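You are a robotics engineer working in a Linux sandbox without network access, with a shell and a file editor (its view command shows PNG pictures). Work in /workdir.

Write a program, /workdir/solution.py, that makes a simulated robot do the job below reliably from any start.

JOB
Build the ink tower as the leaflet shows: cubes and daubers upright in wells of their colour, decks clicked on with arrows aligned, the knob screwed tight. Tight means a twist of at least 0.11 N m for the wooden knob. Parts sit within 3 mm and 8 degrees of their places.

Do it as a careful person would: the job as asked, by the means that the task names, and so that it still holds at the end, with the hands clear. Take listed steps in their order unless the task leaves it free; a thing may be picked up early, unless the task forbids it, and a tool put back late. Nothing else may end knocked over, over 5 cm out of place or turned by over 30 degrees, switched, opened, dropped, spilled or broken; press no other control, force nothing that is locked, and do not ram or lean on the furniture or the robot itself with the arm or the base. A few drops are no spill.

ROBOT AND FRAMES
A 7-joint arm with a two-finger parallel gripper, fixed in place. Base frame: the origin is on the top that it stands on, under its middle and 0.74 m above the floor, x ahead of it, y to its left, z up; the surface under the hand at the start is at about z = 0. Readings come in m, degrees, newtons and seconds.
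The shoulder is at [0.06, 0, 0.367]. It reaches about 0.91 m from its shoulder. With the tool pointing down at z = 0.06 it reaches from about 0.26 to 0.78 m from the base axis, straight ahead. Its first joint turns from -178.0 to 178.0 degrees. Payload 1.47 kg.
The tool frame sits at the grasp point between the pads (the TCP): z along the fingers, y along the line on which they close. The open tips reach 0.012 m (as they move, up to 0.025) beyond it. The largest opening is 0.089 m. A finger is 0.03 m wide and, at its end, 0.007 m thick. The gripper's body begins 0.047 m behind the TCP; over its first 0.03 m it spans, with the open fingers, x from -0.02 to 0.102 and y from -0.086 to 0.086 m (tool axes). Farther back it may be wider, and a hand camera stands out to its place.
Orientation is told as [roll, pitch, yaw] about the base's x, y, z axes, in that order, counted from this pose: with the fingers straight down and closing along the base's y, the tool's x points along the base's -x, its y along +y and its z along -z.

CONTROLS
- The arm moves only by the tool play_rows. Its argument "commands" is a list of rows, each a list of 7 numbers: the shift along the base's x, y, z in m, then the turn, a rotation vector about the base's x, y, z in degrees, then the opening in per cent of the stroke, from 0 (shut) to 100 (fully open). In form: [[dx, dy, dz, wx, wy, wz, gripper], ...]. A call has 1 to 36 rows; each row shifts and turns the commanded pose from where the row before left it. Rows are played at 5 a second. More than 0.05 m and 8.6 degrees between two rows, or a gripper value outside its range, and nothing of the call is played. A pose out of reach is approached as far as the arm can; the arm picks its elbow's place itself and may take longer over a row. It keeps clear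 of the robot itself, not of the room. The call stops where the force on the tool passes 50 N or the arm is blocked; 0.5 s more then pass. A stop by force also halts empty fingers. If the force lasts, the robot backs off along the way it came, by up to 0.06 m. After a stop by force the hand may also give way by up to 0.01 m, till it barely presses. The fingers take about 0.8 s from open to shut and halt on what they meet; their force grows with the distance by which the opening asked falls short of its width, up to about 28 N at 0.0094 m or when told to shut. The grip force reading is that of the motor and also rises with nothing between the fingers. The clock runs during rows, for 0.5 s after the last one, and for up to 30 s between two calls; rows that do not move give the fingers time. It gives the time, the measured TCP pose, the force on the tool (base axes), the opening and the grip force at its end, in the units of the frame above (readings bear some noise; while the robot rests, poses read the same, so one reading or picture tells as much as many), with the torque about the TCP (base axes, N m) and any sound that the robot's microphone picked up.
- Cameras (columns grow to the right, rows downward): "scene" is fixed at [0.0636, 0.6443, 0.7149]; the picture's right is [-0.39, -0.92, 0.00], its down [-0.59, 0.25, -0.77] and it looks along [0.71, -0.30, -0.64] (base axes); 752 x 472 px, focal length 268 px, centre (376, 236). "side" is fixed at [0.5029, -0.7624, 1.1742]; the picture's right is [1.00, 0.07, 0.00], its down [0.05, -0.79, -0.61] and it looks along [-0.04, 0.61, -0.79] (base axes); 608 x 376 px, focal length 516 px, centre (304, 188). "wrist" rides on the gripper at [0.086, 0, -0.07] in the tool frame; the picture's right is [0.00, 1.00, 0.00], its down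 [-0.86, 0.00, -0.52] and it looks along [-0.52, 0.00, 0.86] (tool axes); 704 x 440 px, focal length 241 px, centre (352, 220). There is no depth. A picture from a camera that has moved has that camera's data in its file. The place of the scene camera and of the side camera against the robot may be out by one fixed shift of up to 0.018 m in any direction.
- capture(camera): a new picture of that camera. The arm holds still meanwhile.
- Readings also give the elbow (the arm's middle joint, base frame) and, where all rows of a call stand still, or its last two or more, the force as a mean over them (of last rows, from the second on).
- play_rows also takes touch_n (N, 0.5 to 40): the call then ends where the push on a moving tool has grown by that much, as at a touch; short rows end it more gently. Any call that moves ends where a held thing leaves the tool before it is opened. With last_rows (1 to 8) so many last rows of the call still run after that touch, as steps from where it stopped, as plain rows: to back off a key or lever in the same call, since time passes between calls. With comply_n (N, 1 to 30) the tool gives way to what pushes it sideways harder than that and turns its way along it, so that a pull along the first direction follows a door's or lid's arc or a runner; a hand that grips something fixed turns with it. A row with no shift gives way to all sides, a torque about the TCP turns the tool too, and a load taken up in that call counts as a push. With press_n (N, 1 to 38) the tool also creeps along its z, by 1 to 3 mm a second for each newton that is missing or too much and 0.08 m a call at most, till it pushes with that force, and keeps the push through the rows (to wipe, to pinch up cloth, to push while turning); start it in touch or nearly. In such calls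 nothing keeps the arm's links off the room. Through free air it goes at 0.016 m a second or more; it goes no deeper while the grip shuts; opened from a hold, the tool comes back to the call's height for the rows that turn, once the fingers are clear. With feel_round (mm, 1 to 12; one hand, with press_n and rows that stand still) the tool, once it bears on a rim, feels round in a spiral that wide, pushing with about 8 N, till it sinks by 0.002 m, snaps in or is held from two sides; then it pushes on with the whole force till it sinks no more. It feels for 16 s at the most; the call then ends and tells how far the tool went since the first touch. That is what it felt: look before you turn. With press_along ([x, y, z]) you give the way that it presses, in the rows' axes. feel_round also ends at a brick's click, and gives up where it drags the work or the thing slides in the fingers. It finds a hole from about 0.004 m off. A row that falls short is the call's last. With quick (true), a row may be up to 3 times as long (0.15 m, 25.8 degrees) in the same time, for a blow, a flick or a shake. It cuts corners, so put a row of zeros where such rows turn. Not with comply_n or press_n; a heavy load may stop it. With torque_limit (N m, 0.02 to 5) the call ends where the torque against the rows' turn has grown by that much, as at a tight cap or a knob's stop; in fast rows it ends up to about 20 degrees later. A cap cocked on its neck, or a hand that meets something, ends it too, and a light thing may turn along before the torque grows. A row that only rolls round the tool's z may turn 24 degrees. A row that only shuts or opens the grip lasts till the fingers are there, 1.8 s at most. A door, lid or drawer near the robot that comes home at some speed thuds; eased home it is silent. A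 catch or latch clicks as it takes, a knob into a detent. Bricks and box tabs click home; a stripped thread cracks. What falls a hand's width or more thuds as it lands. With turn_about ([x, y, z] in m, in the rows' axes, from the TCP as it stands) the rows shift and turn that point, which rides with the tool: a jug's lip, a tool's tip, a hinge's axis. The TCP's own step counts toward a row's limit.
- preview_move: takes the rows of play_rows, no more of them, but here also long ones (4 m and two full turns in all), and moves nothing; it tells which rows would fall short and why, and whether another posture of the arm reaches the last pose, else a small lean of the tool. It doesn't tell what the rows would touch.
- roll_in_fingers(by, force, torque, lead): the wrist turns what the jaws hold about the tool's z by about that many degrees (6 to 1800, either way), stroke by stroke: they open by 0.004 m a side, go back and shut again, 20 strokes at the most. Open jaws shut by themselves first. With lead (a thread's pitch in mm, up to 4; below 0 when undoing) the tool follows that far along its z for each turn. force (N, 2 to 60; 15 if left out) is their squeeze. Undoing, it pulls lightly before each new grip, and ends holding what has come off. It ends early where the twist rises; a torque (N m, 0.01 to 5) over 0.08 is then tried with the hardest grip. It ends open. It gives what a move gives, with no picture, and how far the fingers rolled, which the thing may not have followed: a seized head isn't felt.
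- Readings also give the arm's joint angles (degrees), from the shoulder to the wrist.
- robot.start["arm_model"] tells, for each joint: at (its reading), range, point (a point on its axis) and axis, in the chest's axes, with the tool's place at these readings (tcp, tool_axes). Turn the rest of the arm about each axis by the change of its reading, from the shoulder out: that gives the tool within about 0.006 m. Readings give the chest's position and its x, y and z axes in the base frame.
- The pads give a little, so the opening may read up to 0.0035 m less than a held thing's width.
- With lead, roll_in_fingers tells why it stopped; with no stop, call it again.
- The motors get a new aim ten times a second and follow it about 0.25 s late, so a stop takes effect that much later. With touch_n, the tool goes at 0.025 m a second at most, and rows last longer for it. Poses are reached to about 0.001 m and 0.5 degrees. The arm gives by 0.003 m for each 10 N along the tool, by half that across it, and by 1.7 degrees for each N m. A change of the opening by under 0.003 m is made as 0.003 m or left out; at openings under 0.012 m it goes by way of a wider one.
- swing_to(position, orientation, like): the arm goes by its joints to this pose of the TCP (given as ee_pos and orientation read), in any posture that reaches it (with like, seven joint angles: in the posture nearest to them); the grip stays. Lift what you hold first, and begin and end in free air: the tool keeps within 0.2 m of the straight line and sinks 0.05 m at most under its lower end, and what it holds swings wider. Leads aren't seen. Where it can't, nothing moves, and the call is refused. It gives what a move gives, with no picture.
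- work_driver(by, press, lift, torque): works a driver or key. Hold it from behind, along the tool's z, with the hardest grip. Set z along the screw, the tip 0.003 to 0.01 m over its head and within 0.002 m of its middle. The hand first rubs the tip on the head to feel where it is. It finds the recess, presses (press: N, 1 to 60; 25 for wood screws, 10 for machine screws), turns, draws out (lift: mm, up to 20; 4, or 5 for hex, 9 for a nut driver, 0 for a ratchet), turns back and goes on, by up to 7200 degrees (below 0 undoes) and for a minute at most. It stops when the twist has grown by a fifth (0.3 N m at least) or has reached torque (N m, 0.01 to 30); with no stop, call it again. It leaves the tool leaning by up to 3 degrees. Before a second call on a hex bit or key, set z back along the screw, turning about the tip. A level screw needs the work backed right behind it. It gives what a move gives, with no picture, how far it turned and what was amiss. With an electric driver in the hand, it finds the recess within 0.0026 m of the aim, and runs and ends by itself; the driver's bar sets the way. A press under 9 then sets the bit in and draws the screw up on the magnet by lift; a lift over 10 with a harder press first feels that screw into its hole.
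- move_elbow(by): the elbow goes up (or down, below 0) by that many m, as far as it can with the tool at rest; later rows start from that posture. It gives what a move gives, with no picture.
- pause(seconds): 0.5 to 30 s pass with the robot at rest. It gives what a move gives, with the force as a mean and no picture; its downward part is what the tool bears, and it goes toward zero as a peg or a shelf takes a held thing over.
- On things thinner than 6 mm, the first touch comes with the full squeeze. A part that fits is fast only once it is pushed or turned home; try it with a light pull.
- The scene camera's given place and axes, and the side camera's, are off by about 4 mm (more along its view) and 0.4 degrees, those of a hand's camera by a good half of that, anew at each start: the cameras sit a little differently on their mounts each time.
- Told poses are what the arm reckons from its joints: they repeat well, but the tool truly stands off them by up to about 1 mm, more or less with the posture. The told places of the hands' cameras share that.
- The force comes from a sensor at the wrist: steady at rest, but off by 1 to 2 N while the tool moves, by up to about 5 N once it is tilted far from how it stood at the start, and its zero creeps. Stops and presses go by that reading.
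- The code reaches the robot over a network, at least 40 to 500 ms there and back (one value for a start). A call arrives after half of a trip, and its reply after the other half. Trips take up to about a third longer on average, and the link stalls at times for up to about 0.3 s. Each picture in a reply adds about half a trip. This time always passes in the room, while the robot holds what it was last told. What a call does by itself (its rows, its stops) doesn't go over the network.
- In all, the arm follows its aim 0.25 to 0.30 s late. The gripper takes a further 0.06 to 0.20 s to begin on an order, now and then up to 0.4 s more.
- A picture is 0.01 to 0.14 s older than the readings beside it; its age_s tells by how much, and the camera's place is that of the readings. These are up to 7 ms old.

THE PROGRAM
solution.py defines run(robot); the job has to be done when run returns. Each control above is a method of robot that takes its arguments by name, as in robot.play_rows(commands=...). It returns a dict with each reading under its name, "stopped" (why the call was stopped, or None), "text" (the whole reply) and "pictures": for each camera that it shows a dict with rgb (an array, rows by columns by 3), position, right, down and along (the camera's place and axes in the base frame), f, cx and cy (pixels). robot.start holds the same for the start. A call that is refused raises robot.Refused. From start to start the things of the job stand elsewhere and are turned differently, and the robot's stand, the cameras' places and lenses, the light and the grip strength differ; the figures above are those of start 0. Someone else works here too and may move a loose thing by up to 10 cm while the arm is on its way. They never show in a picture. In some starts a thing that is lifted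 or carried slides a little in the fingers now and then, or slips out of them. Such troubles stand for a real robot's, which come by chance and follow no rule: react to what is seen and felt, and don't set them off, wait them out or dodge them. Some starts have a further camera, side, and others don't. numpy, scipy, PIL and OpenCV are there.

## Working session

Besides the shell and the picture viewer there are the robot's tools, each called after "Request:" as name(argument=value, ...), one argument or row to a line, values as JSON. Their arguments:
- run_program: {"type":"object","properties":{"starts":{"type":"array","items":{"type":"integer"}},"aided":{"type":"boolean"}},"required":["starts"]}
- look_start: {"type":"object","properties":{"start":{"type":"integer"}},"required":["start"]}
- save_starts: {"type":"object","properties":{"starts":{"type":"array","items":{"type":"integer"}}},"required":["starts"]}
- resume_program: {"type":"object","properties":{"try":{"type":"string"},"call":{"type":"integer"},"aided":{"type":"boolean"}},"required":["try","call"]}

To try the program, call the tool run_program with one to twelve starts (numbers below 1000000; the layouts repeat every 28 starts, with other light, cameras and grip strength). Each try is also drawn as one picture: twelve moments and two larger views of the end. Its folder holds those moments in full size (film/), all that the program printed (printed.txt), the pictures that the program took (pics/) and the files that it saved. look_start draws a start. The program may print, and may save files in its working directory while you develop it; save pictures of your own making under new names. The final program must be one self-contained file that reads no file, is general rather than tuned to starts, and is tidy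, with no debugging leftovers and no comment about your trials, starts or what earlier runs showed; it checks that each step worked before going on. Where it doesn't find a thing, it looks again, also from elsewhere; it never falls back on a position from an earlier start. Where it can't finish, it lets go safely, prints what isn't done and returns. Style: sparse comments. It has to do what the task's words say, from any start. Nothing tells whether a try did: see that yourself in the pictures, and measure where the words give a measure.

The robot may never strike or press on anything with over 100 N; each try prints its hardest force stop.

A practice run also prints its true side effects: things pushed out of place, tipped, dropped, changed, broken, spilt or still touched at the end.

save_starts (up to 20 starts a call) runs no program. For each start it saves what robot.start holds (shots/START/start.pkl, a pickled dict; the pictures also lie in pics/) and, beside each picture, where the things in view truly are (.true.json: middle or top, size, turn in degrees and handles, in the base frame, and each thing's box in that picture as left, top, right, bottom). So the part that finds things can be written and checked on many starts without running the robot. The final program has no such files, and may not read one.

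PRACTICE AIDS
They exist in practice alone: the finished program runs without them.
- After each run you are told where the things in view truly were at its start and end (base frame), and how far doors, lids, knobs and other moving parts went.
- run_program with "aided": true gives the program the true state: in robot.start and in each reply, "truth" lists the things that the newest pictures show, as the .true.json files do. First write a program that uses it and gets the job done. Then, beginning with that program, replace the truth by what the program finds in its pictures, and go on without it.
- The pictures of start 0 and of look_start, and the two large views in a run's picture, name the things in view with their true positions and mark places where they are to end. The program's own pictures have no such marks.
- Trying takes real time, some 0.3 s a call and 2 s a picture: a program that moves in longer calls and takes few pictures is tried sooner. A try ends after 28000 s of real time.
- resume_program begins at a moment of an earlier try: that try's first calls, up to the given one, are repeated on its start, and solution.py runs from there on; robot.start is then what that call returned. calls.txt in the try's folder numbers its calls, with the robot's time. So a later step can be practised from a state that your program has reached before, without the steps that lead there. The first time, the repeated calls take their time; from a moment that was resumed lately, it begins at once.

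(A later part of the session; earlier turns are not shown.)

```bash
cd /workdir; cat src/f_motion.py
```

```text
# ---------------------------------------------------------------- planning

# A way to stand at a part: the tool's pose there, the pose it comes from, and the posture for that.
Stance = namedtuple('Stance', 'cost tool hover posture')
EASY = 220
EASY_SEAT = 175


def cheapest(stances):
    return sorted(filter(None, stances), key=lambda s: s.cost)


def best_posture(tool, like, pull=0.1):
    """The cost of the most natural posture for a tool pose, and that posture."""
    last_joint = np.arange(-174.0, 175.0, 1.5)
    for fine in (False, True):
        q = postures(tool, last_joint)
        if not len(q):
            return np.inf, None
        # With the upper arm upright, joints 1 and 3 trade angles too fast for the coarse steps.
        shoulder = 1 if fine else np.clip(abs(q[:, 1]) / 25, 0.02, 1)
        clearance = self_clearance(*arm_frames(q))
        cost = shoulder * (abs(q[:, 2]) + 0.5 * abs(wrap(q[:, 0] - heading(tool[:3, 3] - SHOULDER)))) + 0.3 * abs(q[:, 4])
        cost += 4 * np.maximum(q[:, 3] - 172, 0) + 4 * np.maximum(48 - q[:, 3], 0) + np.maximum(abs(q[:, 6]) - 155, 0)
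        cost += np.where(clearance < 0.008, np.inf, 3000 * np.maximum(0.03 - clearance, 0))
        change = abs(q - like)
        k = (cost + pull * (change.sum(1) - (1 - shoulder) * change[:, [0, 2]].sum(1))).argmin()
        last_joint = q[k, 6] + np.linspace(-1.5, 1.5, 121)
    return cost[k], q[k]


def best_stroke(tool, way, like):
    """The cost of coming straight in to a tool pose, and postures along the way."""
    costs, chain = [], [like]
    for share, pull in ((1, 0.1), (0.5, 1.5), (0, 1.5)):
        cost, q = best_posture(shifted(tool, way * share), chain[-1], pull)
        if cost == np.inf or (share < 1 and abs(q - chain[-1])[4:].max() > 60):
            return np.inf, None
        costs.append(cost + 25 * max(q[3] - 176, 0))
        chain.append(q)
    return (np.mean(costs) + max(costs)) / 2 + 0.08 * abs(chain[1] - like).sum(), np.array(chain[1:])


def pose_of(q):
    _, rot, tcp = arm_frames(q[None])
    return pose(tcp[0], rot[0])


def above(point, height, yaw, tilt=0.0, reach=(0.3, 0.6)):
    """A tool pose over a point, drawn into the ring that the arm reaches with ease."""
    out = (point - SHOULDER) * (1, 1, 0)
    return tool_pose(SHOULDER * (1, 1, 0) + out * np.clip(norm(out), *reach) / norm(out) + UP * height, yaw, tilt)


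def attitude(tool):
    """The yaw and tilt of a tool pose."""
    yaw = heading(tool[:3, 1]) - 90
    along = turn(2, -yaw) @ tool[:3, 2]
    return yaw, np.degrees(np.arctan2(-along[0], -along[2]))


def spheres_at(links_rot_tcp, balls):
    _, rot, tcp = links_rot_tcp
    return tcp[:, None] + np.einsum('nij,kj->nki', rot, balls[:, :3])


def girth(part, grasp=np.eye(4)):
    """A part's width between the fingers."""
    return part.kind.width * (abs(grasp[1, :2]).sum() if part.kind is CUBE else 1)


def spread_for(part, grasp=np.eye(4)):
    """The opening with which the fingers go round a part."""
    return girth(part, grasp) + 0.014


def grips(part, t, tilts=(0,), skews=(0,)):
    """Tool poses that take a part at pose t, leaning by these tilts from its axis."""
    kind = part.kind
    if t[2, 2] < -0.5:
        t = t @ pose(UP * part.model.high[2], turn(1, 180))
    fingers = hand_spheres(kind.width)
    for tilt in tilts:
        height = max(kind.tips, kind.lowest + 0.015 * np.sin(np.radians(abs(tilt))))
        for yaw in np.add.outer(range(0, 360, 90 if kind.repeat else 30), skews).ravel():
            tool = t @ tool_pose(UP * height, yaw, tilt) @ pose((0, 0, -tip_reach(kind.width)))
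            if abs(tool[2, 1]) < 0.1 and tool[2, 2] < -0.5:
                lowest = (apply(tool, fingers[:, :3])[:, 2] - fingers[:, 3])[fingers[:, 3] < 0.008].min()
                yield shifted(tool, UP * max(0.0035 - lowest, 0))


def following(tool, part, before):
    """A grip that was planned for a part's former pose, moved along with the part."""
    yaw = wrap(yaw_of(part.pose) - yaw_of(before), 360 if 45 < part.lean() < 135 else part.kind.repeat or 1e-9)
    middle = apply(before, part.model.centre)
    return pose(part.middle(), turn(2, yaw)) @ shifted(tool, -middle)


def load_of(part, grasp):
    balls = part.spheres()
    return np.c_[apply(grasp, balls[:, :3]), balls[:, 3]]


class Planner:
    """Finds stances and ways that keep clear of the things in a scene."""

    def __init__(self, scene):
        self.scene = scene
        self.failed = []

    def crowding(self, tool, balls, *skip):
        """The cost of having the hand there; inf if it would touch something."""
        points, radii = apply(tool, balls[:, :3]), balls[:, 3]
        body = radii > 0.008
        gap, lifted = (self.scene.distance(points + UP * z, *skip) - radii for z in (0, 0.005))
        gap[body] = np.minimum(gap, points[:, 2] - radii)[body]
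        stand = (stand_distance(points) - radii).min()
        if (gap < np.where(body, 0.003, 0.001)).any() or stand < 0.018:
            return np.inf
        tight = 1 - np.where(body, gap / 0.018, lifted / 0.007)
        return 250 * max(tight.max(), 0) ** 2 + 6000 * max(0.032 - stand, 0)

    def stance(self, part, tool, like, opening, load=np.zeros((0, 4)), plumb=False):
        """The best way in to a tool pose at a part, with a load's spheres on the way; None if there is none."""
        balls = np.vstack([hand_spheres(opening), hand_spheres(part.kind.width)])
        tight = self.crowding(tool, balls, part)
        if tight == np.inf or not len(postures(tool)):
            return None
        habit = 1.5 * abs(attitude(tool)[1]) + 150 * sum(abs(tool - t).max() < 0.02 for t in self.failed)
        out = (tool[:3, 3] - SHOULDER) * (1, 1, 0)
        sideways = out / norm(out) * np.sign(0.45 - norm(out))
        ways = [UP * 0.09, UP * 0.085 + sideways * 0.03, UP * 0.06 + sideways * 0.06]
        if abs(tool[2, 2]) < 0.99:
            ways.append(-tool[:3, 2] * 0.09)
        best = None
        for k, way in enumerate(ways[:1] if plumb else ways):
            on_way = max(self.crowding(shifted(tool, way * s), np.vstack([balls, load]) if s > 0.2 else balls, part)
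                         for s in (0.12, 0.3, 0.5, 0.75, 1))
            effort, chain = best_stroke(tool, way, like) if on_way < np.inf else (np.inf, None)
            if chain is None:
                continue
            links = arm_frames(chain)[0]
            if norm(links[0] - links[-1]).max() > 0.2 or (self.scene.distance(links, part) - LINK_RADII).min() < 0.015:
                continue
            cost = max(tight, on_way) + effort + habit + 20 * (k > 0)
            if best is None or cost < best.cost:
                best = Stance(cost, tool, shifted(tool, way), chain[0])
            if on_way <= tight + 20 and effort < 60:
                break
        return best

    def pick(self, part, t, tool, like):
        grasp = inverse(tool) @ t
        stance = self.stance(part, tool, like, spread_for(part, grasp), load_of(part, grasp))
        return stance and stance._replace(cost=stance.cost + 6000 * (girth(part, grasp) - part.kind.width))

    def picks(self, part, t, like, tilts=(0,), skews=(0,)):
        """Stances that take a part at pose t, the best first."""
        return cheapest(self.pick(part, t, tool, like) for tool in grips(part, t, tilts, skews))

    def all_picks(self, part, like):
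        """Stances that get a part off the table in any grip, the best first."""
        tilts = (0, 15, -15, 25, -25, 35, -35, 45, -45, 52, -52) if part.lean() < 45 else (35, -35, 45, -45, 55, -55)
        picks = self.picks(part, part.pose, like, tilts)
        if part.kind is CUBE and part.lean() < 45 and not (picks and picks[0].cost < EASY):
            picks += self.picks(part, part.pose, like, tilts, (-30, -15, 15, 30))
        return cheapest(picks)

    def seats(self, part, like, grasp=None):
        """Stances that put a part into its place, the best first; a deck's grasp leaves only one."""
        t = self.scene.tower.pose @ pose(part.place)
        tools = [t @ inverse(grasp)] if part.kind.repeat == 360 and grasp is not None else grips(part, t)
        found = filter(None, (self.stance(part, tool, like, part.kind.width + 0.008, plumb=True) for tool in tools))
        return cheapest(s._replace(cost=s.cost + 400 * (s.tool[:2, 0] @ (t - self.scene.tower.pose)[:2, 3])
                                   + (part.kind is KNOB) * max(s.posture[6] - 30, 0)) for s in found)

    def hardest_seat(self, shift=np.zeros(3), enough=np.inf):
        """The cost of the hardest place that is still to be filled, if the tower were shifted."""
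        hardest, like = 0.0, best_posture(above(self.scene.tower.pose[:3, 3], 0.2, 180), np.zeros(7))[1]
        for part in self.scene.loose:
            scene = self.scene.at_turn_of(part)
            scene.tower.pose, scene.loose = shifted(scene.tower.pose, shift), []
            hardest = max(hardest, min((s.cost for s in Planner(scene).seats(part, like)), default=np.inf))
            if hardest >= enough:
                break
        return hardest

    def slides_freely(self, shift):
        """Whether the tower can be shifted just above the table."""
        tower = self.scene.tower
        rim = apply(tower.pose, tower.spheres()[:, :3])
        points = rim + np.linspace(0, 1, 16)[:, None, None] * shift
        gap = np.minimum(self.scene.distance(points, tower), stand_distance(points)).min(1)
        return (gap > min(gap[0] - 0.001, 0.012)).all()

    def tower_shifts(self):
        """Free shifts that bring the tower to where it is easier to build on, the shortest first."""
        grid = np.stack(np.meshgrid(*[np.arange(-0.16, 0.161, 0.01)] * 2, [0]), -1).reshape(-1, 3)
        out = norm((self.scene.tower.pose[:3, 3] + grid - SHOULDER)[:, :2])
        grid = grid[(out > 0.28) & (out < 0.58) & (norm(grid) > 0.015)]
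        wanted, tried = max(min(self.hardest_seat() - 40, 2 * EASY), 0), []
        for shift in grid[np.argsort(norm(grid))]:
            if len(tried) < 20 and all(norm(shift - other) > 0.025 for other in tried) and self.slides_freely(shift):
                tried.append(shift)
                if self.hardest_seat(shift, wanted) < wanted:
                    yield shift

    def passable(self, a, b, balls, *skip):
        """Whether the arm can go by its joints from one posture to another."""
        frames = arm_frames(np.linspace(a, b, int(abs(b - a).max() / 3) + 4))
        points = spheres_at(frames, balls)
        things = np.minimum((self.scene.distance(points, *skip) - balls[:, 3]).min(1),
                            (self.scene.distance(frames[0], *skip) - LINK_RADII).min(1))
        itself = np.minimum((stand_distance(points) - balls[:, 3]).min(1), self_clearance(*frames))
        height = (points[..., 2] - balls[:, 3]).min(1)
        gone, left = (norm(points - points[k]).max(1) for k in (0, -1))
        return all((gap > np.minimum(np.minimum(gap[0] + slope * gone, gap[-1] + slope * left), wanted) - 0.004).all()
                   for gap, slope, wanted in ((things, 0.1, 0.028), (itself, 0, 0.03), (height, 0.1, 0.085)))

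    def routes(self, start, goal, balls, *skip):
        """Clear chains of postures to a goal, the lowest first."""
        def raised(q, by):
            if not by:
                return q
            tool = pose_of(q)
            yaw, tilt = attitude(tool)
            ease = min(by / 0.2, 1)
            tool = above(tool[:3, 3], min(tool[2, 3] + by, 0.4), yaw, tilt * (1 - ease), (0.2 + 0.14 * ease, 0.8 - 0.3 * ease))
            effort, posture = best_posture(tool, q, 0.6)
            return posture if effort < np.inf and self.crowding(tool, balls, *skip) < np.inf else None

        rises = (0, 0.05, 0.1, 0.17, 0.25)
        outs, ins = ([raised(q, by) for by in rises] for q in (start, goal))
        for i, j in sorted(np.ndindex(5, 5), key=lambda ij: sum(ij) + 2 * np.count_nonzero(ij)):
            chain = [start] + [outs[i]] * (i > 0) + [ins[j]] * (j > 0) + [goal]
            if all(q is not None for q in chain) and all(self.passable(a, b, balls, *skip) for a, b in zip(chain, chain[1:])):
                yield chain[1:]


# ---------------------------------------------------------------- the robot

class Arm:
    """The robot's readings, its moves and what it holds."""

    def __init__(self, robot, planner):
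        self.robot, self.planner = robot, planner
        self.opening = STROKE
        self.held = self.grasp = None
        self.correction, self.offsets = np.eye(4), []
        self.read(robot.start)
        self.aim = self.tool

    def read(self, reply):
        self.reply, self.width, self.q = reply, reply['width'], np.array(reply['joint angles'])
        self.tool = pose(reply['ee_pos'], Rotation.from_euler('xyz', reply['orientation'], degrees=True).as_matrix() @ DOWN)
        if reply['stopped']:
            self.aim = self.tool
        if self.held:
            part = self.held
            part.pose = part.last_seen = self.tool @ self.grasp
            if self.width < part.kind.width - 0.008:
                self.held = part.pose = None
                raise Trouble(f'the {part.name} slipped out of the fingers')

    def spheres(self):
        balls = hand_spheres(np.clip(self.width, 0.01, STROKE))
        if self.held:
            load = self.held.spheres()
            balls = np.vstack([balls, np.c_[apply(self.grasp, load[:, :3]), load[:, 3]]])
        return balls

    def rows(self, goal, step):
        shift = goal[:3, 3] - self.aim[:3, 3]
        roll = Rotation.from_matrix(goal[:3, :3] @ self.aim[:3, :3].T).as_rotvec(degrees=True)
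        count = int(np.clip(np.ceil(max(norm(shift) / step, norm(roll) / 8)), 1, 34))
        return [np.r_[shift / count, roll / count, min(100 * self.opening / STROKE, 100)].tolist()] * count

    def play(self, rows, **options):
        self.read(self.robot.play_rows(commands=rows, **options))
        LOG('      play', self.tool[:3, 3] * 1000, (self.tool - self.aim)[:3, 3] * 1000, self.width, self.reply['ft_force'], options or '', (self.reply['stopped'] or '')[:70], self.reply.get('heard', ''))  #D

    def move(self, goal, step=0.025, slack=0.003):
        """Go straight to a pose and settle there."""
        for _ in range(2):
            rows, self.aim = self.rows(goal, step), goal
            self.play(rows + self.rows(goal, 1) * 2)
            if norm((self.tool - goal)[:3, 3]) < slack:
                return
            self.aim = self.tool
            if self.reply['stopped']:
                break
        raise Trouble('the arm fell short of its aim')

    def feel(self, shift, step, force):
        """Shift the tool till it meets this force; tells whether it did."""
        start, goal = self.aim, shifted(self.aim, shift)
        rows, self.aim = self.rows(goal, step), goal
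        self.play(rows, touch_n=force)
        if self.reply['stopped']:
            self.aim = shifted(start, shift * ((self.tool - start)[:3, 3] @ shift) / (shift @ shift))
        return bool(self.reply['stopped'])

    def press(self, force, count=5, roll=0.0, **options):
        """Push along the fingers for some rows, then ease off; tells what was heard."""
        self.aim = self.aim @ pose(rot=turn(2, roll))
        row = np.r_[0, 0, 0, self.aim[:3, 2] * roll / count, 0].tolist()
        self.play([row] * count, press_n=force, **options)
        heard = self.reply.get('heard', '')
        self.play([[0] * 7] * 3, press_n=1.5)
        self.aim = self.aim @ pose((0, 0, (inverse(self.aim) @ self.tool)[2, 3]))
        return heard

    def set_fingers(self, opening):
        self.opening = opening
        self.play(self.rows(self.aim, 1))

    def reaches(self, goal):
        return 'fall short' not in self.robot.preview_move(commands=self.rows(goal, 0.02))['text']

    def swing(self, goal):
        """Go by the joints to a posture, in pieces that stay near their straight lines."""
        for _ in range(6):
            path = np.linspace(self.q, goal, 21)
            tcp = arm_frames(path)[2]
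            stops = [k for k in range(20, 2, -1) if (k == 20 or k < 17 and abs(path[k, 5]) > 10)
                     and norm(tcp[:k + 1] - np.linspace(tcp[0], tcp[k], k + 1)).max() < 0.16
                     and tcp[:k + 1, 2].min() > tcp[[0, k], 2].min() - 0.035]
            reached = next((k for k in stops[::2] if self.swing_to(path[k])), None)
            if reached in (None, 20):
                break
        return reached == 20

    def swing_to(self, q):
        tool = pose_of(q)
        angles = Rotation.from_matrix(tool[:3, :3] @ DOWN).as_euler('xyz', degrees=True)
        try:
            reply = self.robot.swing_to(position=tool[:3, 3].tolist(), orientation=angles.tolist(), like=q.tolist())
        except self.robot.Refused:
            LOG('      REFUSED', self.q.round(), q.round())  #D
            return False
        self.aim = tool
        LOG('      swing', tool[:3, 3] * 1000, np.round(attitude(tool)), q.round(), 'dq %.0f' % abs(reply['joint angles'] - q).max(), reply['time'], (reply['stopped'] or '')[:90], reply.get('heard', ''))  #D
        self.read(reply)
        if reply['stopped']:
            raise Trouble('the arm was stopped on its way')
        return True

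    def travel(self, goal):
        for _ in range(3):
            start = self.q
            for chain in self.planner.routes(start, goal, self.spheres(), self.held):
                if all(self.swing(q) for q in chain):
                    return
                if self.q is not start:
                    break
            else:
                break
        raise Trouble('there is no clear way')

    def look(self):
        """A picture; its camera's place, less its steady offset, also tells where the tool has settled."""
        picture = self.robot.capture(camera='wrist')['pictures']['wrist']
        axes = Rotation.from_matrix(np.c_[picture['right'], picture['down'], picture['along']]).as_matrix()
        tool = pose(picture['position'], axes) @ inverse(CAMERA_MOUNT)
        self.offsets.append((tool - self.tool)[:3, 3])
        self.tool = shifted(tool, -np.mean(self.offsets, 0))
        return View(picture, self.tool, self.correction, np.clip(self.width, 0.002, STROKE))
```

```bash
cd /workdir; sed -n 1,300p src/g_job.py
```

```text
# ---------------------------------------------------------------- the job

TIGHT = 0.22  # N m, twice the least that counts as tight


class Builder:
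    """Finds the parts and puts them together."""

    def __init__(self, robot):
        self.scene = Scene()
        self.planner = Planner(self.scene)
        self.arm = Arm(robot, self.planner)
        self.table = np.zeros((0, 2))
        self.taken = self.clarity = self.placed = self.site = None
        self.upset = False

    # ---- looking

    def view_from(self, point, height, yaw):
        """A picture from over a point, from higher up if need be; None if the arm can't get there."""
        arm = self.arm
        for z in np.arange(height, 0.42, 0.04):
            tool = above(point, z, yaw)
            effort, posture = best_posture(tool, arm.q)
            if effort < 150 and self.planner.crowding(shifted(tool, -UP * 0.012), arm.spheres(), arm.held) < 1:
                arm.travel(posture)
                return arm.look()
        return None

    def quarters(self, point):
        """Four yaws round the compass, from the side to which the wrist is turned."""
        return heading(point - SHOULDER) + np.array([48, 136, 224, 312])[::1 if self.arm.q[6] > 0 else -1]

    def survey(self):
        arm, scene = self.arm, self.scene
        views = [View(arm.robot.start['pictures']['wrist'], arm.tool)]
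        arm.move(shifted(arm.tool, UP * max(0.36 - arm.tool[2, 3], 0)))
        point = above(arm.tool[:3, 3], 0, 0, reach=(0.33, 0.38))[:3, 3]
        views += filter(None, [self.view_from(point, 0.36, yaw) for yaw in self.quarters(point)])
        scene.backdrop = [(backdrop_model(), find_leaflet(views))]
        scene.find(scene.missing(), views)
        LOG('survey', scene.backdrop[0][1][:2, 3], heading(scene.backdrop[0][1][:, 0]), [p.name for p in scene.missing()])  #D

    def calibrate(self):
        """Measure the hand camera's offset on the tower base."""
        arm, scene, tower = self.arm, self.scene, self.scene.tower
        self.search(tower)
        views = []
        for yaw, height in zip(self.quarters(tower.pose[:3, 3]), (0.2, 0.11, 0.17, 0.11)):
            view = self.view_from(tower.pose[:3, 3], height, yaw)
            if view is None:
                continue
            before = tower.pose
            if not scene.confirm(tower, view, 0.02) or (views and norm(tower.pose[:3, 3] - before[:3, 3]) > 0.015):
                tower.pose = None
                scene.find([tower], [view])
                raise Trouble('the tower base is not where it was seen')
            views.append(view)
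        if len(views) < 3:
            raise Trouble('the tower base cannot be seen from enough sides')
        arm.correction, tower.pose = calibrate(views, tower.model, tower.pose)
        shares = [view.fit(tower.model, tower.pose, (0.5, 0.5, 0.5, 0, 0, 0.2), reaches=(1.5,))[1] for view in views]
        LOG('calibrated', arm.correction[:3, 3] * 1000, tower.pose[:2, 3] * 1000, np.array(shares))  #D
        if min(shares) < 0.45:
            raise Trouble('the views of the tower base disagree')
        for part in scene.loose:
            if part.pose is not None:
                scene.confirm(part, max(views, key=lambda v: v.sees(part.model, part.pose)), 0.015)
        scene.find(scene.missing(), views)

    def outlooks(self, part):
        """Points, heights and yaws from which to search for a part."""
        scene = self.scene
        known = [p.last_seen[:3, 3] for p in [scene.tower] + scene.loose if p.last_seen is not None]
        chosen = [self.arm.tool[:3, 3] if part.last_seen is None else part.last_seen[:3, 3]]
        known += [np.r_[xy, 0] for xy in self.table]
        for _ in range(min(len(known), 5)):
            chosen.append(max(known, key=lambda p: min(norm((p - c)[:2]) for c in chosen)))
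        for point in chosen[part.last_seen is None:]:
            for yaw in self.quarters(point)[[0, 2, 3] if point is not chosen[0] else slice(None)]:
                yield point, 0.22, yaw

    def search(self, part):
        """Look round till a part is found, standing or fallen."""
        if part.pose is not None:
            return
        views = []
        for point, height, yaw in self.outlooks(part):
            view = self.view_from(point, height, yaw)
            if view is not None:
                views = views[-1:] + [view]
                self.scene.find(self.scene.missing(), views)
                LOG('   search', part.name, [p.name for p in self.scene.missing()])  #D
                if part.pose is not None:
                    return
        raise Trouble(f'the {part.name} is nowhere to be seen')

    def measure_tower(self, view):
        """Refine the tower's pose; False if it doesn't show where it was."""
        scene, tower = self.scene, self.scene.tower
        others = scene.occluders(tower)
        t, share = view.fit(tower.model, tower.pose, (2, 2, 0.7, 0, 0, 2), others)
        if share < 0.6:
            guess = view.match(tower.model, [tower.pose @ pose(rot=turn(2, a)) for a in (0, -4, 4)], 0.015, others)[1]
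            t, share = max((t, share), view.fit(tower.model, guess, (3, 3, 0.7, 0, 0, 3), others), key=lambda fit: fit[1])
        LOG('   tower', (t[:3, 3] - tower.pose[:3, 3]) * 1000, 'z %.2f yaw %.2f share %.2f' % (t[2, 3] * 1000, wrap(heading(t[:, 0]) - heading(tower.pose[:, 0])), share))  #D
        if share < 0.45:
            return False
        tower.pose = tower.last_seen = shifted(t, UP * (np.clip(t[2, 3], -0.002, 0.002) - t[2, 3]))
        return True

    def locate_tower(self, view, *riders):
        """Measure the tower and tell so, or else find where it has been moved to."""
        tower = self.scene.tower
        if self.measure_tower(view):
            return True
        for part in (tower, *riders):
            part.pose = None
        self.scene.find([tower], [view])
        self.search(tower)
        return False

    # ---- choosing

    def direct_picks(self, part, t):
        """Upright grips after which a part can go straight into the tower."""
        picks = self.planner.picks(part, t, self.arm.q)
        if part.kind.repeat != 360:
            return picks
        pairs = [(pick, self.planner.seats(part, self.arm.q, inverse(pick.tool) @ t)) for pick in picks]
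        return cheapest(pick._replace(cost=pick.cost + seats[0].cost / 2) for pick, seats in pairs if seats)

    def choose_pick(self, part, aside):
        """The stance in which to take a part, and whether it then has to be set down and taken anew."""
        direct = self.direct_picks(part, part.pose) if part.lean() < 45 and not aside else []
        if direct and direct[0].cost < EASY:
            return direct[0], False
        for pick in self.planner.all_picks(part, self.arm.q)[:6]:
            if direct and direct[0].cost < pick.cost + 60:
                break
            if part is self.scene.tower or self.resting_place(part, pick.tool, inverse(pick.tool) @ part.pose, pick.posture):
                return pick, True
        if not direct:
            raise HemmedIn(f'there is no way to take the {part.name}')
        return direct[0], False

    def resting_place(self, part, taken, grasp, like):
        """A stance that sets a part down where it is easy to take; a fallen part is turned a quarter."""
        tilt = attitude(taken)[1]
        if (taken @ grasp)[2, 2] < 0.7:
            tilt -= 90 * np.sign(tilt)
        hull = cv2.convexHull(np.float32(self.table))
        grid = np.stack(np.meshgrid(*[np.arange(-0.7, 0.7, 0.02)] * 2), -1).reshape(-1, 2)
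        spots = np.array([(x, y, 0.004) for x, y in grid if cv2.pointPolygonTest(hull, (x, y), True) > -0.01])
        size = norm(part.model.high[:2])
        room = np.minimum(self.scene.distance(spots, part), self.scene.distance(spots, part, *self.scene.loose) - 0.02) - size
        cost = 0.1 * norm(spots - taken[:3, 3]) + np.maximum(abs(norm((spots - SHOULDER)[:, :2]) - 0.45) - 0.12, 0)
        order = np.argsort(cost - np.minimum(room, 0.06))
        tried = []
        for spot in spots[order][room[order] > 0.008]:
            if len(tried) == 8:
                break
            if any(norm(spot - other) < 0.05 for other in tried):
                continue
            tried.append(spot)
            found = []
            for yaw in range(0, 360, 30):
                t = tool_pose((0, 0, 0), yaw, tilt) @ grasp
                shift = (spot - apply(t, part.model.centre)) * (1, 1, 0) - UP * apply(t, part.model.edges[:, :3])[:, 2].min()
                found.append(self.planner.stance(part, tool_pose(shift, yaw, tilt), like, spread_for(part, grasp), load_of(part, grasp)))
            for stance in cheapest(found)[:3]:
                t = stance.tool @ grasp
                if t[2, 2] < 0.7 or any(pick.cost < EASY for pick in self.direct_picks(part, t)):
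                    return stance
        return None

    # ---- handling

    def go_to(self, stance):
        try:
            self.arm.travel(stance.posture)
        except Trouble:
            self.planner.failed.append(stance.tool)
            raise

    def pick(self, part, to_move=False):
        """Take a part up; tells whether it has to be set down and taken anew."""
        arm, scene = self.arm, self.scene
        stance, aside = self.choose_pick(part, to_move)
        for _ in range(4):
            LOG('   pick', part.name, 'cost %.0f' % stance.cost, np.round(attitude(stance.tool)), (stance.hover - stance.tool)[:3, 3] * 1000, 'aside' if aside else '')  #D
            self.go_to(stance)
            if arm.width < spread_for(part) + 0.02:
                arm.set_fingers(spread_for(part) + 0.025)
            view, before = arm.look(), part.pose
            if not scene.confirm(part, view):
                part.pose = None
            scene.update(view, before[:3, 3], part)
            if part.pose is None:
                raise Trouble(f'the {part.name} is not where it was seen')
            tool = following(stance.tool, part, before)
            LOG('   seen', (part.pose - before)[:3, 3] * 1000)  #D
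            fresh = self.planner.pick(part, part.pose, tool, arm.q)
            if fresh and abs(tool - stance.tool)[:3, 3].max() < 0.015 and fresh.cost < stance.cost + 100 \
                    and abs(part.pose[2, 2] - before[2, 2]) < 0.3 and abs(tool - stance.tool).max() < 0.3:
                break
            stance, aside = self.choose_pick(part, to_move)
        else:
            raise Trouble(f'the {part.name} does not keep still')
        self.grip(part, tool, fresh.hover)
        if part is not scene.tower:
            arm.move(shifted(arm.aim, (fresh.hover - tool)[:3, 3]))
        return aside

    def grip(self, part, tool, hover):
        arm, grasp = self.arm, inverse(tool) @ part.pose
        arm.opening = spread_for(part, grasp)
        arm.move(shifted(tool, (hover - tool)[:3, 3] * 0.8))
        if not arm.reaches(tool):
            self.planner.failed.append(tool)
            raise Trouble(f'the arm cannot get at the {part.name} this way')
        arm.feel((tool - arm.aim)[:3, 3], 0.006, 7)
        if norm((arm.tool - tool)[:3, 3]) > 0.003:
            self.planner.failed.append(tool)
            raise Trouble(f'the hand met something on its way to the {part.name}')
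        arm.set_fingers(0)
        if not part.kind.width - 0.0025 < arm.width < girth(part, grasp) + 0.0025:
            raise Trouble(f'the fingers did not close properly on the {part.name}')
        grasp[[0, 2], 3] = (inverse(arm.tool) @ part.pose)[[0, 2], 3]
        arm.held, arm.grasp, self.taken = part, grasp, tool
        arm.read(arm.reply)
        arm.grasp, self.clarity = self.in_hand(arm.look())
        LOG('   gripped', (arm.grasp - grasp)[:3, 3] * 1000, 'share %.2f' % self.clarity)  #D

    def in_hand(self, view):
        """The held part's pose in the tool frame, and the share of its edges that show."""
        arm = self.arm
        level = turn(2, attitude(arm.tool)[0])
        t, share = view.fit(arm.held.model, arm.tool @ arm.grasp, (2, 0.3, 0, 0, 0, 0.3 if arm.held.kind.repeat else 0),
                            self.scene.occluders(arm.held), level, (3, 2, 1.5))
        return inverse(arm.tool) @ t, share

    def check_grip(self, view):
        arm = self.arm
        grasp, share = self.in_hand(view)
        LOG('   in hand', (grasp - arm.grasp)[:3, 3] * 1000, 'share %.2f' % share, arm.width)  #D
        if norm((grasp - arm.grasp)[:3, 3]) > 0.0007 or share < 0.45 * self.clarity:
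            raise Trouble(f'the {arm.held.name} has slid in the fingers')

    def let_go(self, way, gap=0.008):
        arm = self.arm
        arm.held = None
        arm.set_fingers(arm.width + gap)
        arm.move(shifted(arm.aim, way))

    def set_down(self):
        """Put the held part on the table, where it is easy to take."""
        arm, part = self.arm, self.arm.held
        for _ in range(3):
            stance = self.resting_place(part, self.taken, arm.grasp, arm.q)
            if stance is None:
                raise Trouble(f'there is no room to set the {part.name} down')
            LOG('   set down', stance.tool[:3, 3], np.round(attitude(stance.tool)))  #D
            self.go_to(stance)
            self.scene.update(arm.look(), stance.tool[:3, 3], part)
            balls = np.vstack([hand_spheres(arm.width + 0.014), load_of(part, arm.grasp)])
            if self.planner.crowding(stance.tool, balls, part) < np.inf:
                break
        else:
            raise Trouble(f'there is no room to set the {part.name} down')
        way = (stance.hover - stance.tool)[:3, 3]
        arm.move(shifted(stance.tool, way * 0.3))
        arm.feel(-way * 0.3 - UP * 0.004, 0.003, 3)
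        if arm.tool[2, 3] > stance.tool[2, 3] + 0.02:
            raise Trouble(f'the {part.name} met something above the table')
        self.let_go(way, 0.014)
        part.pose = part.last_seen = part.resting(part.middle(), 90 * round(part.lean() / 90), yaw_of(part.pose))

    def insert(self, part):
        """Bring the held part into its place."""
        arm, tower = self.arm, self.scene.tower
        for _ in range(3):
            seats = self.planner.seats(part, arm.q, arm.grasp)
            if not seats:
                raise Trouble(f'there is no way to bring the {part.name} to its place')
            LOG('   seat cost %.0f' % seats[0].cost)  #D
            self.go_to(seats[0])
            view, planned = arm.look(), tower.pose
            self.check_grip(view)
            if self.locate_tower(view):
                break
        else:
            raise Trouble('the tower cannot be measured')
        for attempt in range(3):
            rot = (tower.pose @ inverse(planned) @ seats[0].tool)[:3, :3]
            seat = pose(apply(tower.pose, part.place) - rot @ arm.grasp[:3, 3], rot)
            over = shifted(seat, UP * (part.kind.depth + 0.004))
            if attempt == 0:
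                arm.move(shifted(over, UP * 0.06))
            arm.move(over)
```

```bash
cd /workdir; sed -n 300,540p src/g_job.py; cat dev/rec.py dev/tail.py dev/st.py dev/build.sh dev/resume.sh dev/dl.py dev/h1.py
```

```text
            arm.move(over)
            view = arm.look()
            self.check_grip(view)
            if part.kind.name != 'deck' and self.measure_tower(view):
                seat = pose(apply(tower.pose, part.place) - rot @ arm.grasp[:3, 3], rot)
            if self.lower(part, seat, attempt == 2):
                return
        raise Trouble(f'the {part.name} does not go into its place')

    def lower(self, part, seat, grope):
        """Lower the held part from just over its place; tells whether it went in."""
        arm = self.arm
        for height in (0.002, 0.0015):
            error = (seat - arm.tool)[:3, 3]
            if norm(error[:2]) > 0.0003:
                arm.move(pose(arm.aim[:3, 3] + error + UP * (part.kind.depth + height), seat[:3, :3]))
        LOG('   aligned', (arm.tool - seat)[:3, 3] * 1000)  #D
        arm.feel(UP * (seat[2, 3] - 0.003 - arm.tool[2, 3]), 0.002, 4)
        LOG('   touched', (arm.tool - seat)[:3, 3] * 1000, 'tool frame', (inverse(seat) @ arm.tool)[:2, 3] * 1000)  #D
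        if part.kind is KNOB:
            arm.press(5, 6, roll=120)
            return self.is_fast()
        if arm.tool[2, 3] - seat[2, 3] > 0.001:
            arm.press(8)
            LOG('   pushed', (arm.tool - seat)[:3, 3] * 1000)  #D
        if grope and arm.tool[2, 3] - seat[2, 3] > part.kind.depth - 0.001:
            arm.press(10, feel_round=3)
            LOG('   felt', (arm.tool - seat)[:3, 3] * 1000)  #D
        if part.kind.name == 'deck':
            return arm.tool[2, 3] - seat[2, 3] < 0.004 and ('snap' in arm.press(25, 8) or 'snap' in arm.press(36, 8) or self.is_fast())
        return arm.tool[2, 3] - seat[2, 3] < 0.002

    def is_fast(self):
        """Whether the held part withstands a light pull."""
        fast = self.arm.feel(UP * 0.005, 0.001, 4)
        LOG('   fast', fast)  #D
        return fast

    def screw(self, knob):
        """Run the started knob down its thread and tighten it."""
        arm = self.arm
        stance = min(self.planner.seats(knob, arm.q), key=lambda s: s.cost + abs(s.posture[6] + 60), default=None)
        if stance is None:
            raise Trouble('there is no way to get at the knob')
        self.go_to(stance)
        planned = self.scene.tower.pose
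        if not self.locate_tower(arm.look(), knob):
            raise Trouble('the tower is not where it was seen')
        tool = shifted(self.scene.tower.pose @ inverse(planned) @ stance.tool, UP * 0.002)
        arm.opening = spread_for(knob)
        arm.move(shifted(tool, UP * 0.03))
        if arm.feel(-UP * 0.026, 0.005, 5):
            raise Trouble('the hand met something on its way to the knob')
        elbow = arm.reply['elbow'][2]
        for _ in range(8):
            arm.read(arm.robot.roll_in_fingers(by=480, force=15, torque=0.05, lead=1.25))
            snug = arm.reply['stopped']
            LOG('   rolled', arm.reply['fingers rolled'], snug, (arm.tool - tool)[:3, 3] * 1000, arm.reply['orientation'], arm.q)  #D
            if arm.reply['elbow'][2] < elbow - 0.015:
                arm.read(arm.robot.move_elbow(by=elbow - arm.reply['elbow'][2]))
                LOG('   elbow', (arm.tool - tool)[:3, 3] * 1000, arm.reply['orientation'], arm.q)  #D
            arm.aim = arm.tool
            arm.move(tool_pose(tool[:3, 3], attitude(arm.tool)[0]))
            if snug:
                break
        unloaded, twist_felt = arm.reply['wrist_torque'][2], 0.0
        arm.set_fingers(0)
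        for _ in range(20):
            if twist_felt >= TIGHT or abs(arm.width - knob.kind.width) > 0.003:
                break
            arm.move(arm.aim @ pose(rot=turn(2, 3)))
            twist_felt = arm.reply['wrist_torque'][2] - unloaded
            LOG('   twist %.2f' % twist_felt)  #D
        arm.set_fingers(spread_for(knob))
        arm.move(shifted(arm.aim, UP * 0.085))
        if twist_felt < TIGHT:
            raise Trouble('the knob is not tight yet')

    def shows_in_place(self, part):
        """Check by sight that a part sits in its place."""
        scene, tower = self.scene, self.scene.tower
        view = self.arm.look()
        for yaw in self.quarters(tower.pose[:3, 3])[:3]:
            part.pose = tower.pose @ pose(part.place)
            if view is not None and (part.kind.name == 'deck' or self.locate_tower(view, part)):
                home = part.pose = tower.pose @ pose(part.place)
                t, score, share = scene.identify(part, view, [home], 0.004)
                off = inverse(home) @ t
                LOG('   verify', off[:3, 3] * 1000, 'yaw %.1f score %.2f share %.2f' % (heading(off[:, 0]), score or -1, share))  #D
                if score and score + 0.4 * share > 0.65 and norm(off[:3, 3]) < 0.0025 and abs(heading(off[:, 0])) < 6:
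                    if part.kind.name == 'deck':
                        tower.pose = t @ pose(-part.place)
                    return True
            view = self.view_from(tower.pose[:3, 3], part.place[2] + 0.14, yaw)
        return False

    def move_aside(self, part):
        self.search(part)
        self.pick(part, to_move=True)
        self.set_down()

    def neighbours(self, part, reach):
        near = [p for p in self.scene.loose if p is not part and p.pose is not None]
        return sorted((p for p in near if norm((p.pose - part.pose)[:2, 3]) < reach), key=lambda p: norm((p.pose - part.pose)[:2, 3]))

    def make_room(self):
        """Move aside what the growing tower would hem in."""
        for part in self.neighbours(self.scene.tower, 0.2):
            if part.pose is not None and part is not self.scene.loose[0]:
                later = Planner(self.scene.at_turn_of(part)).all_picks(part, self.arm.q)
                if not (later and later[0].cost < 1.5 * EASY):
                    self.persist(self.move_aside, part, tries=2)

    def site_tower(self):
        """Shift the tower, just clear of the table, if its places are hard to reach where it stands."""
        arm, planner, tower = self.arm, self.planner, self.scene.tower
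        self.search(tower)
        if self.site is not None and norm(tower.pose[:3, 3] - self.site) < 0.01:
            return
        if planner.hardest_seat() > EASY_SEAT and next(planner.tower_shifts(), None) is not None:
            self.pick(tower, to_move=True)
            grip, balls = arm.aim, hand_spheres(arm.width + 0.014)
            try:
                for shift in planner.tower_shifts():
                    if all(planner.crowding(shifted(grip, shift * k), balls, tower) < np.inf for k in (0.5, 1)) \
                            and arm.reaches(shifted(grip, shift)):
                        LOG('   shift', shift * 1000)  #D
                        arm.move(shifted(grip, UP * 0.01), 0.005, slack=0.008)
                        arm.move(shifted(grip, UP * 0.01 + shift), 0.008, slack=0.008)
                        break
            finally:
                arm.move(shifted(arm.aim, UP * (grip - arm.aim)[2, 3]), 0.002)
                self.let_go(UP * 0.085, 0.014)
            self.locate_tower(arm.look())
        self.site = tower.pose[:3, 3]

    def fetch(self, part):
        """Get a part into the fingers, upright."""
        for _ in range(5):
            self.search(part)
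            try:
                if not self.pick(part):
                    return
                self.set_down()
            except HemmedIn:
                in_way = [p for p in self.neighbours(part, 0.15) if self.planner.all_picks(p, self.arm.q)]
                if not in_way:
                    raise
                self.move_aside(in_way[0])
        raise Trouble(f'the {part.name} cannot be taken upright')

    def install(self, part):
        self.search(self.scene.tower)
        if self.placed is not part:
            self.persist(self.site_tower, tries=2)
            self.recover()
            self.fetch(part)
            self.insert(part)
            self.placed = part
            self.let_go(UP * 0.085)
        if part.kind is KNOB:
            self.screw(part)
        if not self.shows_in_place(part) and part.kind in (CUBE, DAUBER):
            part.pose = self.placed = None
            raise Trouble(f'the {part.name} is not seen in its place')
        self.scene.build_in(part)

    def recover(self):
        """After trouble, get the hand free and empty."""
        arm = self.arm
        if not self.upset:
            return
        if arm.held is self.scene.tower:
            self.put_down_here()
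        if not arm.held and arm.opening < arm.width:
            arm.set_fingers(min(arm.width + 0.012, STROKE))
        if self.planner.crowding(shifted(arm.tool, -UP * 0.025), arm.spheres(), arm.held) > 1 or arm.tool[2, 3] < 0.1:
            arm.feel((UP - arm.tool[:3, 2]) * 0.035, 0.005, 8)
        if arm.held:
            self.set_down()
        self.upset = False

    def persist(self, step, *args, tries=8):
        """Carry out a step, trying again after trouble; tells whether it worked."""
        for _ in range(tries):
            try:
                self.recover()
                step(*args)
                return True
            except (Trouble, self.arm.robot.Refused) as trouble:
                self.upset = True
                print(f'Trouble: {trouble}')
                LOG('!! TROUBLE', trouble, 'call', NCALL())  #D
        return False

    def explore(self):
        """Find the things and calibrate the camera; tells whether that worked."""
        scene = self.scene
        if not (self.persist(self.survey, tries=3) and self.persist(self.calibrate, tries=4)):
            return False
        for part in scene.missing():
            self.persist(self.search, part, tries=1)
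        self.table = np.array([p.pose[:2, 3] for p in [scene.tower] + scene.loose if p.pose is not None])
        return True

    def assemble(self):
        for part in list(self.scene.loose):
            LOG('==', part.name, 'call', NCALL(), 'time', self.arm.reply['time'])  #D
            self.planner.failed.clear()
            if part.kind.name == 'deck':
                self.make_room()
            if not self.persist(self.install, part):
                return

    def finish(self):
        """Leave the hand empty and clear."""
        arm = self.arm
        if not self.persist(self.recover, tries=2) and arm.held:
            self.upset = False
            self.persist(self.put_down_here, tries=1)
        self.persist(self.view_from, arm.tool[:3, 3], 0.36, attitude(arm.tool)[0], tries=2)

    def put_down_here(self):
        arm = self.arm
        arm.feel(-UP * arm.tool[2, 3], 0.01, 4)
        self.let_go(UP * 0.08)


def run(robot):
    builder = Builder(robot)
    if builder.explore():
        builder.assemble()
    builder.finish()
    left = [part.name for part in builder.scene.loose]
    print('Not done: ' + ', '.join(left) if left else 'The tower is built and its knob is tight.')


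class Recorder:
    def __init__(self, robot):
        self._r, self.Refused, self.start, self.log = robot, robot.Refused, robot.start, []
        self._keep('start', {}, robot.start)

    def _keep(self, name, kw, out):
        import pickle
        o = out
        if isinstance(out, dict):
            o = dict(out)
            o['pictures'] = {k: {a: (b if a != 'rgb' else None) for a, b in p.items()} for k, p in out.get('pictures', {}).items()}
        self.log.append((name, kw, o))
        with open('log.pkl', 'ab') as f:
            pickle.dump((name, kw, o), f)

    def __getattr__(self, name):
        def call(**kw):
            try:
                out = getattr(self._r, name)(**kw)
            except self.Refused as e:
                self._keep(name, kw, 'REFUSED ' + str(e))
                raise
            self._keep(name, kw, out)
            return out
        return call


import time as _time, traceback as _tb, pickle as _pk, os as _os
np.set_printoptions(precision=2, suppress=True, linewidth=250)
_F = []
def LOG(*a):
    if not _F: _F.append(open('my.txt', 'w'))
    print(*a, file=_F[0], flush=True)
_run = run
_R, _B = [], []
def NCALL(): return len(_R[0].log) - 1
def SNAP(tag):
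    b = _B[0]; sc, arm = b.scene, b.arm
    st = dict(tag=tag, call=NCALL(), corr=arm.correction, held=arm.held and arm.held.name, grasp=arm.grasp, aim=arm.aim, opening=arm.opening,
              offsets=list(arm.offsets), tool=arm.tool, width=arm.width, q=arm.q, poses={p.name: (p.pose, p.last_seen) for p in [sc.tower] + sc.loose}, back=[t for _, t in sc.backdrop],
              own={k: v for k, v in vars(b).items() if k not in ('scene', 'planner', 'arm') and isinstance(v, (np.ndarray, float, int, type(None)))})
    with open('state.pkl', 'ab') as f: _pk.dump(st, f)
_init, _look, _install = Builder.__init__, Arm.look, Builder.install
def _i(self, robot): _B.append(self); _init(self, robot)
def _l(self):
    v = _look(self); SNAP('look'); return v
def _in(self, part): SNAP('install'); return _install(self, part)
Builder.__init__, Arm.look, Builder.install = _i, _l, _in
def RESTORE(b, st):
    sc, arm = b.scene, b.arm
    for p in list(sc.loose):
        if p.name not in st['poses']: sc.build_in(p)
    for p in [sc.tower] + sc.loose:
        p.pose, p.last_seen = st['poses'][p.name]
        if p.name == st['held']: arm.held = p
    sc.backdrop = [(backdrop_model(), t) for t in st['back']]
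    arm.correction, arm.grasp, arm.aim, arm.opening, arm.tool, arm.width, arm.q = (st[k] for k in ('corr', 'grasp', 'aim', 'opening', 'tool', 'width', 'q'))
    arm.offsets = st.get('offsets', [])
    vars(b).update(st['own'])
def run(robot):
    _R.append(Recorder(robot)); t0 = _time.time()
    try: (globals().get('EXTRA') or _run)(_R[0])
    except SystemExit: pass
    except Exception: LOG(_tb.format_exc()); print(_tb.format_exc()[-300:])
    LOG('END real %.0f cpu %.0f calls %d' % (_time.time() - t0, _time.process_time(), NCALL()))
# offline access to the program's state at each picture of a run
from v1 import *
_t=open('/workdir/dev/tail.py').read(); exec(_t[_t.index('def RESTORE'):_t.index('def run(')])
class Fake:
    Refused=KeyError
    def __init__(s,d): s.start=dict(d,stopped=None)
class Run:
    def __init__(s,name):
        s.d=glob.glob(f'/workdir/runs/{name}*')[0]; s.L=readlog(s.d); s.S=[]
        with open(s.d+'/state.pkl','rb') as f:
            while True:
                try: s.S.append(pickle.load(f))
                except EOFError: break
        s.looks={t['call']:t for t in s.S if t['tag']=='look'}
    def at(s,call):
        st=s.looks[call]; b=Builder(Fake(s.L[0][2])); RESTORE(b,st); a=b.arm
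        return b,View(pic(s.L[call][2]['pictures']['wrist']),a.tool,a.correction,np.clip(a.width,.002,STROKE))
#!/bin/bash
# dev/build.sh dev|final [extra.py]
cd /workdir
if [ "$1" = final ]; then cat src/*.py | grep -v '#D$' > solution.py; else cat src/*.py dev/rec.py $2 dev/tail.py > solution.py; fi
python -c "import ast;ast.parse(open('solution.py').read())"; wc -l solution.py
#!/bin/bash
# dev/resume.sh RUN CALL [body.py] : dev build that restores the state saved at that call and goes on (default: assemble)
cd /workdir
python - "$@" <<'P'
import sys,glob,pickle
d=glob.glob(f'/workdir/runs/{sys.argv[1]}*')[0]; S=[]
with open(d+'/state.pkl','rb') as f:
    while True:
        try: S.append(pickle.load(f))
        except EOFError: break
st=[s for s in S if s['call']==int(sys.argv[2])][-1]; pickle.dump(st,open('/workdir/dev/resume_state.pkl','wb')); print(d,st['tag'],st['held'],len(st['poses']))
body=open(sys.argv[3]).read() if len(sys.argv)>3 else 'def BODY(b): b.assemble(); print([p.name for p in b.scene.loose])\n'
open('/tmp/extra.py','w').write('\n'+body+'''
def EXTRA(robot):
    st = _pk.load(open('/workdir/dev/resume_state.pkl', 'rb'))
    if 'ee_pos' not in robot.start: robot.start = robot.pause(seconds=0.5)
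    b = Builder(robot); RESTORE(b, st); BODY(b)
''')
P
dev/build.sh dev /tmp/extra.py
import sys,pickle,glob,json,time,os,re
sys.path.insert(0,'/workdir')
import numpy as np,cv2
np.set_printoptions(precision=2,suppress=True,linewidth=170)
def core(g):
    g.setdefault('LOG',lambda *a:None); g.setdefault('NCALL',lambda:0)
    src=''.join(open(f).read() for f in sorted(glob.glob('/workdir/src/*.py')))
    open('/tmp/core_%d.py'%os.getpid(),'w').write(src); exec(compile(src,'/tmp/core_%d.py'%os.getpid(),'exec'),g)
def readlog(d):
    out=[]
    with open(d+'/log.pkl','rb') as f:
        while True:
            try: out.append(pickle.load(f))
            except EOFError: break
    files={}
    for f in sorted(glob.glob(d+'/pics/*.png'),key=lambda f:int(os.path.basename(f).split('_')[0])): files.setdefault(f[:-4].split('_')[-1],[]).append(f)
    for n,kw,o in out:
        if isinstance(o,dict):
            for k,p in o['pictures'].items():
                p['file']=files[k].pop(0) if files.get(k) else None
    return out
def pic(p):
    return p if p['rgb'] is not None else dict(p,rgb=cv2.imread(p['file'])[...,::-1])
def truth(s):
    th={}
    for f in glob.glob(f'/workdir/shots/{s%28}/pics/*.true.json')+glob.glob(f'/workdir/shots/{s%28+28}/pics/*.true.json'):
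        for t in json.load(open(f))['things']: th[t['name'].replace('sealed ','')]=t
    return th
def draw(view,model,t,others=(),half=80,S=480,col=(255,0,255)):
    c=view.project(t[:3,:3]@model.centre+t[:3,3])[0]; k=S/(2*half)
    im=cv2.warpAffine(view.rgb[...,::-1].astype('u1'),np.array([[k,0,(half-c[0]+.5)*k-.5],[0,k,(half-c[1]+.5)*k-.5]]),(S,S),flags=cv2.INTER_CUBIC)
    l,n,s=view.outline(model,t,others); u=(view.project(l@t[:3,:3].T+t[:3,3])[0]-c+half)*k
    for a in u.astype(int): cv2.circle(im,(int(a[0]),int(a[1])),1,col,-1)
    return im
def sheet(t,nc,out='/workdir/m.png'):
    t=list(t)
    while len(t)%nc: t.append(t[0]*0)
    cv2.imwrite(out,np.vstack([np.hstack(t[i:i+nc]) for i in range(0,len(t),nc)]))
from st import *
r=Run(sys.argv[1]); ims=[]
for c in [c for c,s in r.looks.items() if s['held'] and c>=int(sys.argv[2])][:int(sys.argv[3])]:
    b,v=r.at(c); a=b.arm
    g,sh=b.in_hand(v); print(c,a.held.name,(g-a.grasp)[:3,3]*1000,'%.2f'%sh)
    ims.append(draw(v,a.held.model,a.tool@a.grasp,b.scene.occluders(a.held),half=int(sys.argv[4]) if len(sys.argv)>4 else 55,S=400))
sheet(ims,4)
```

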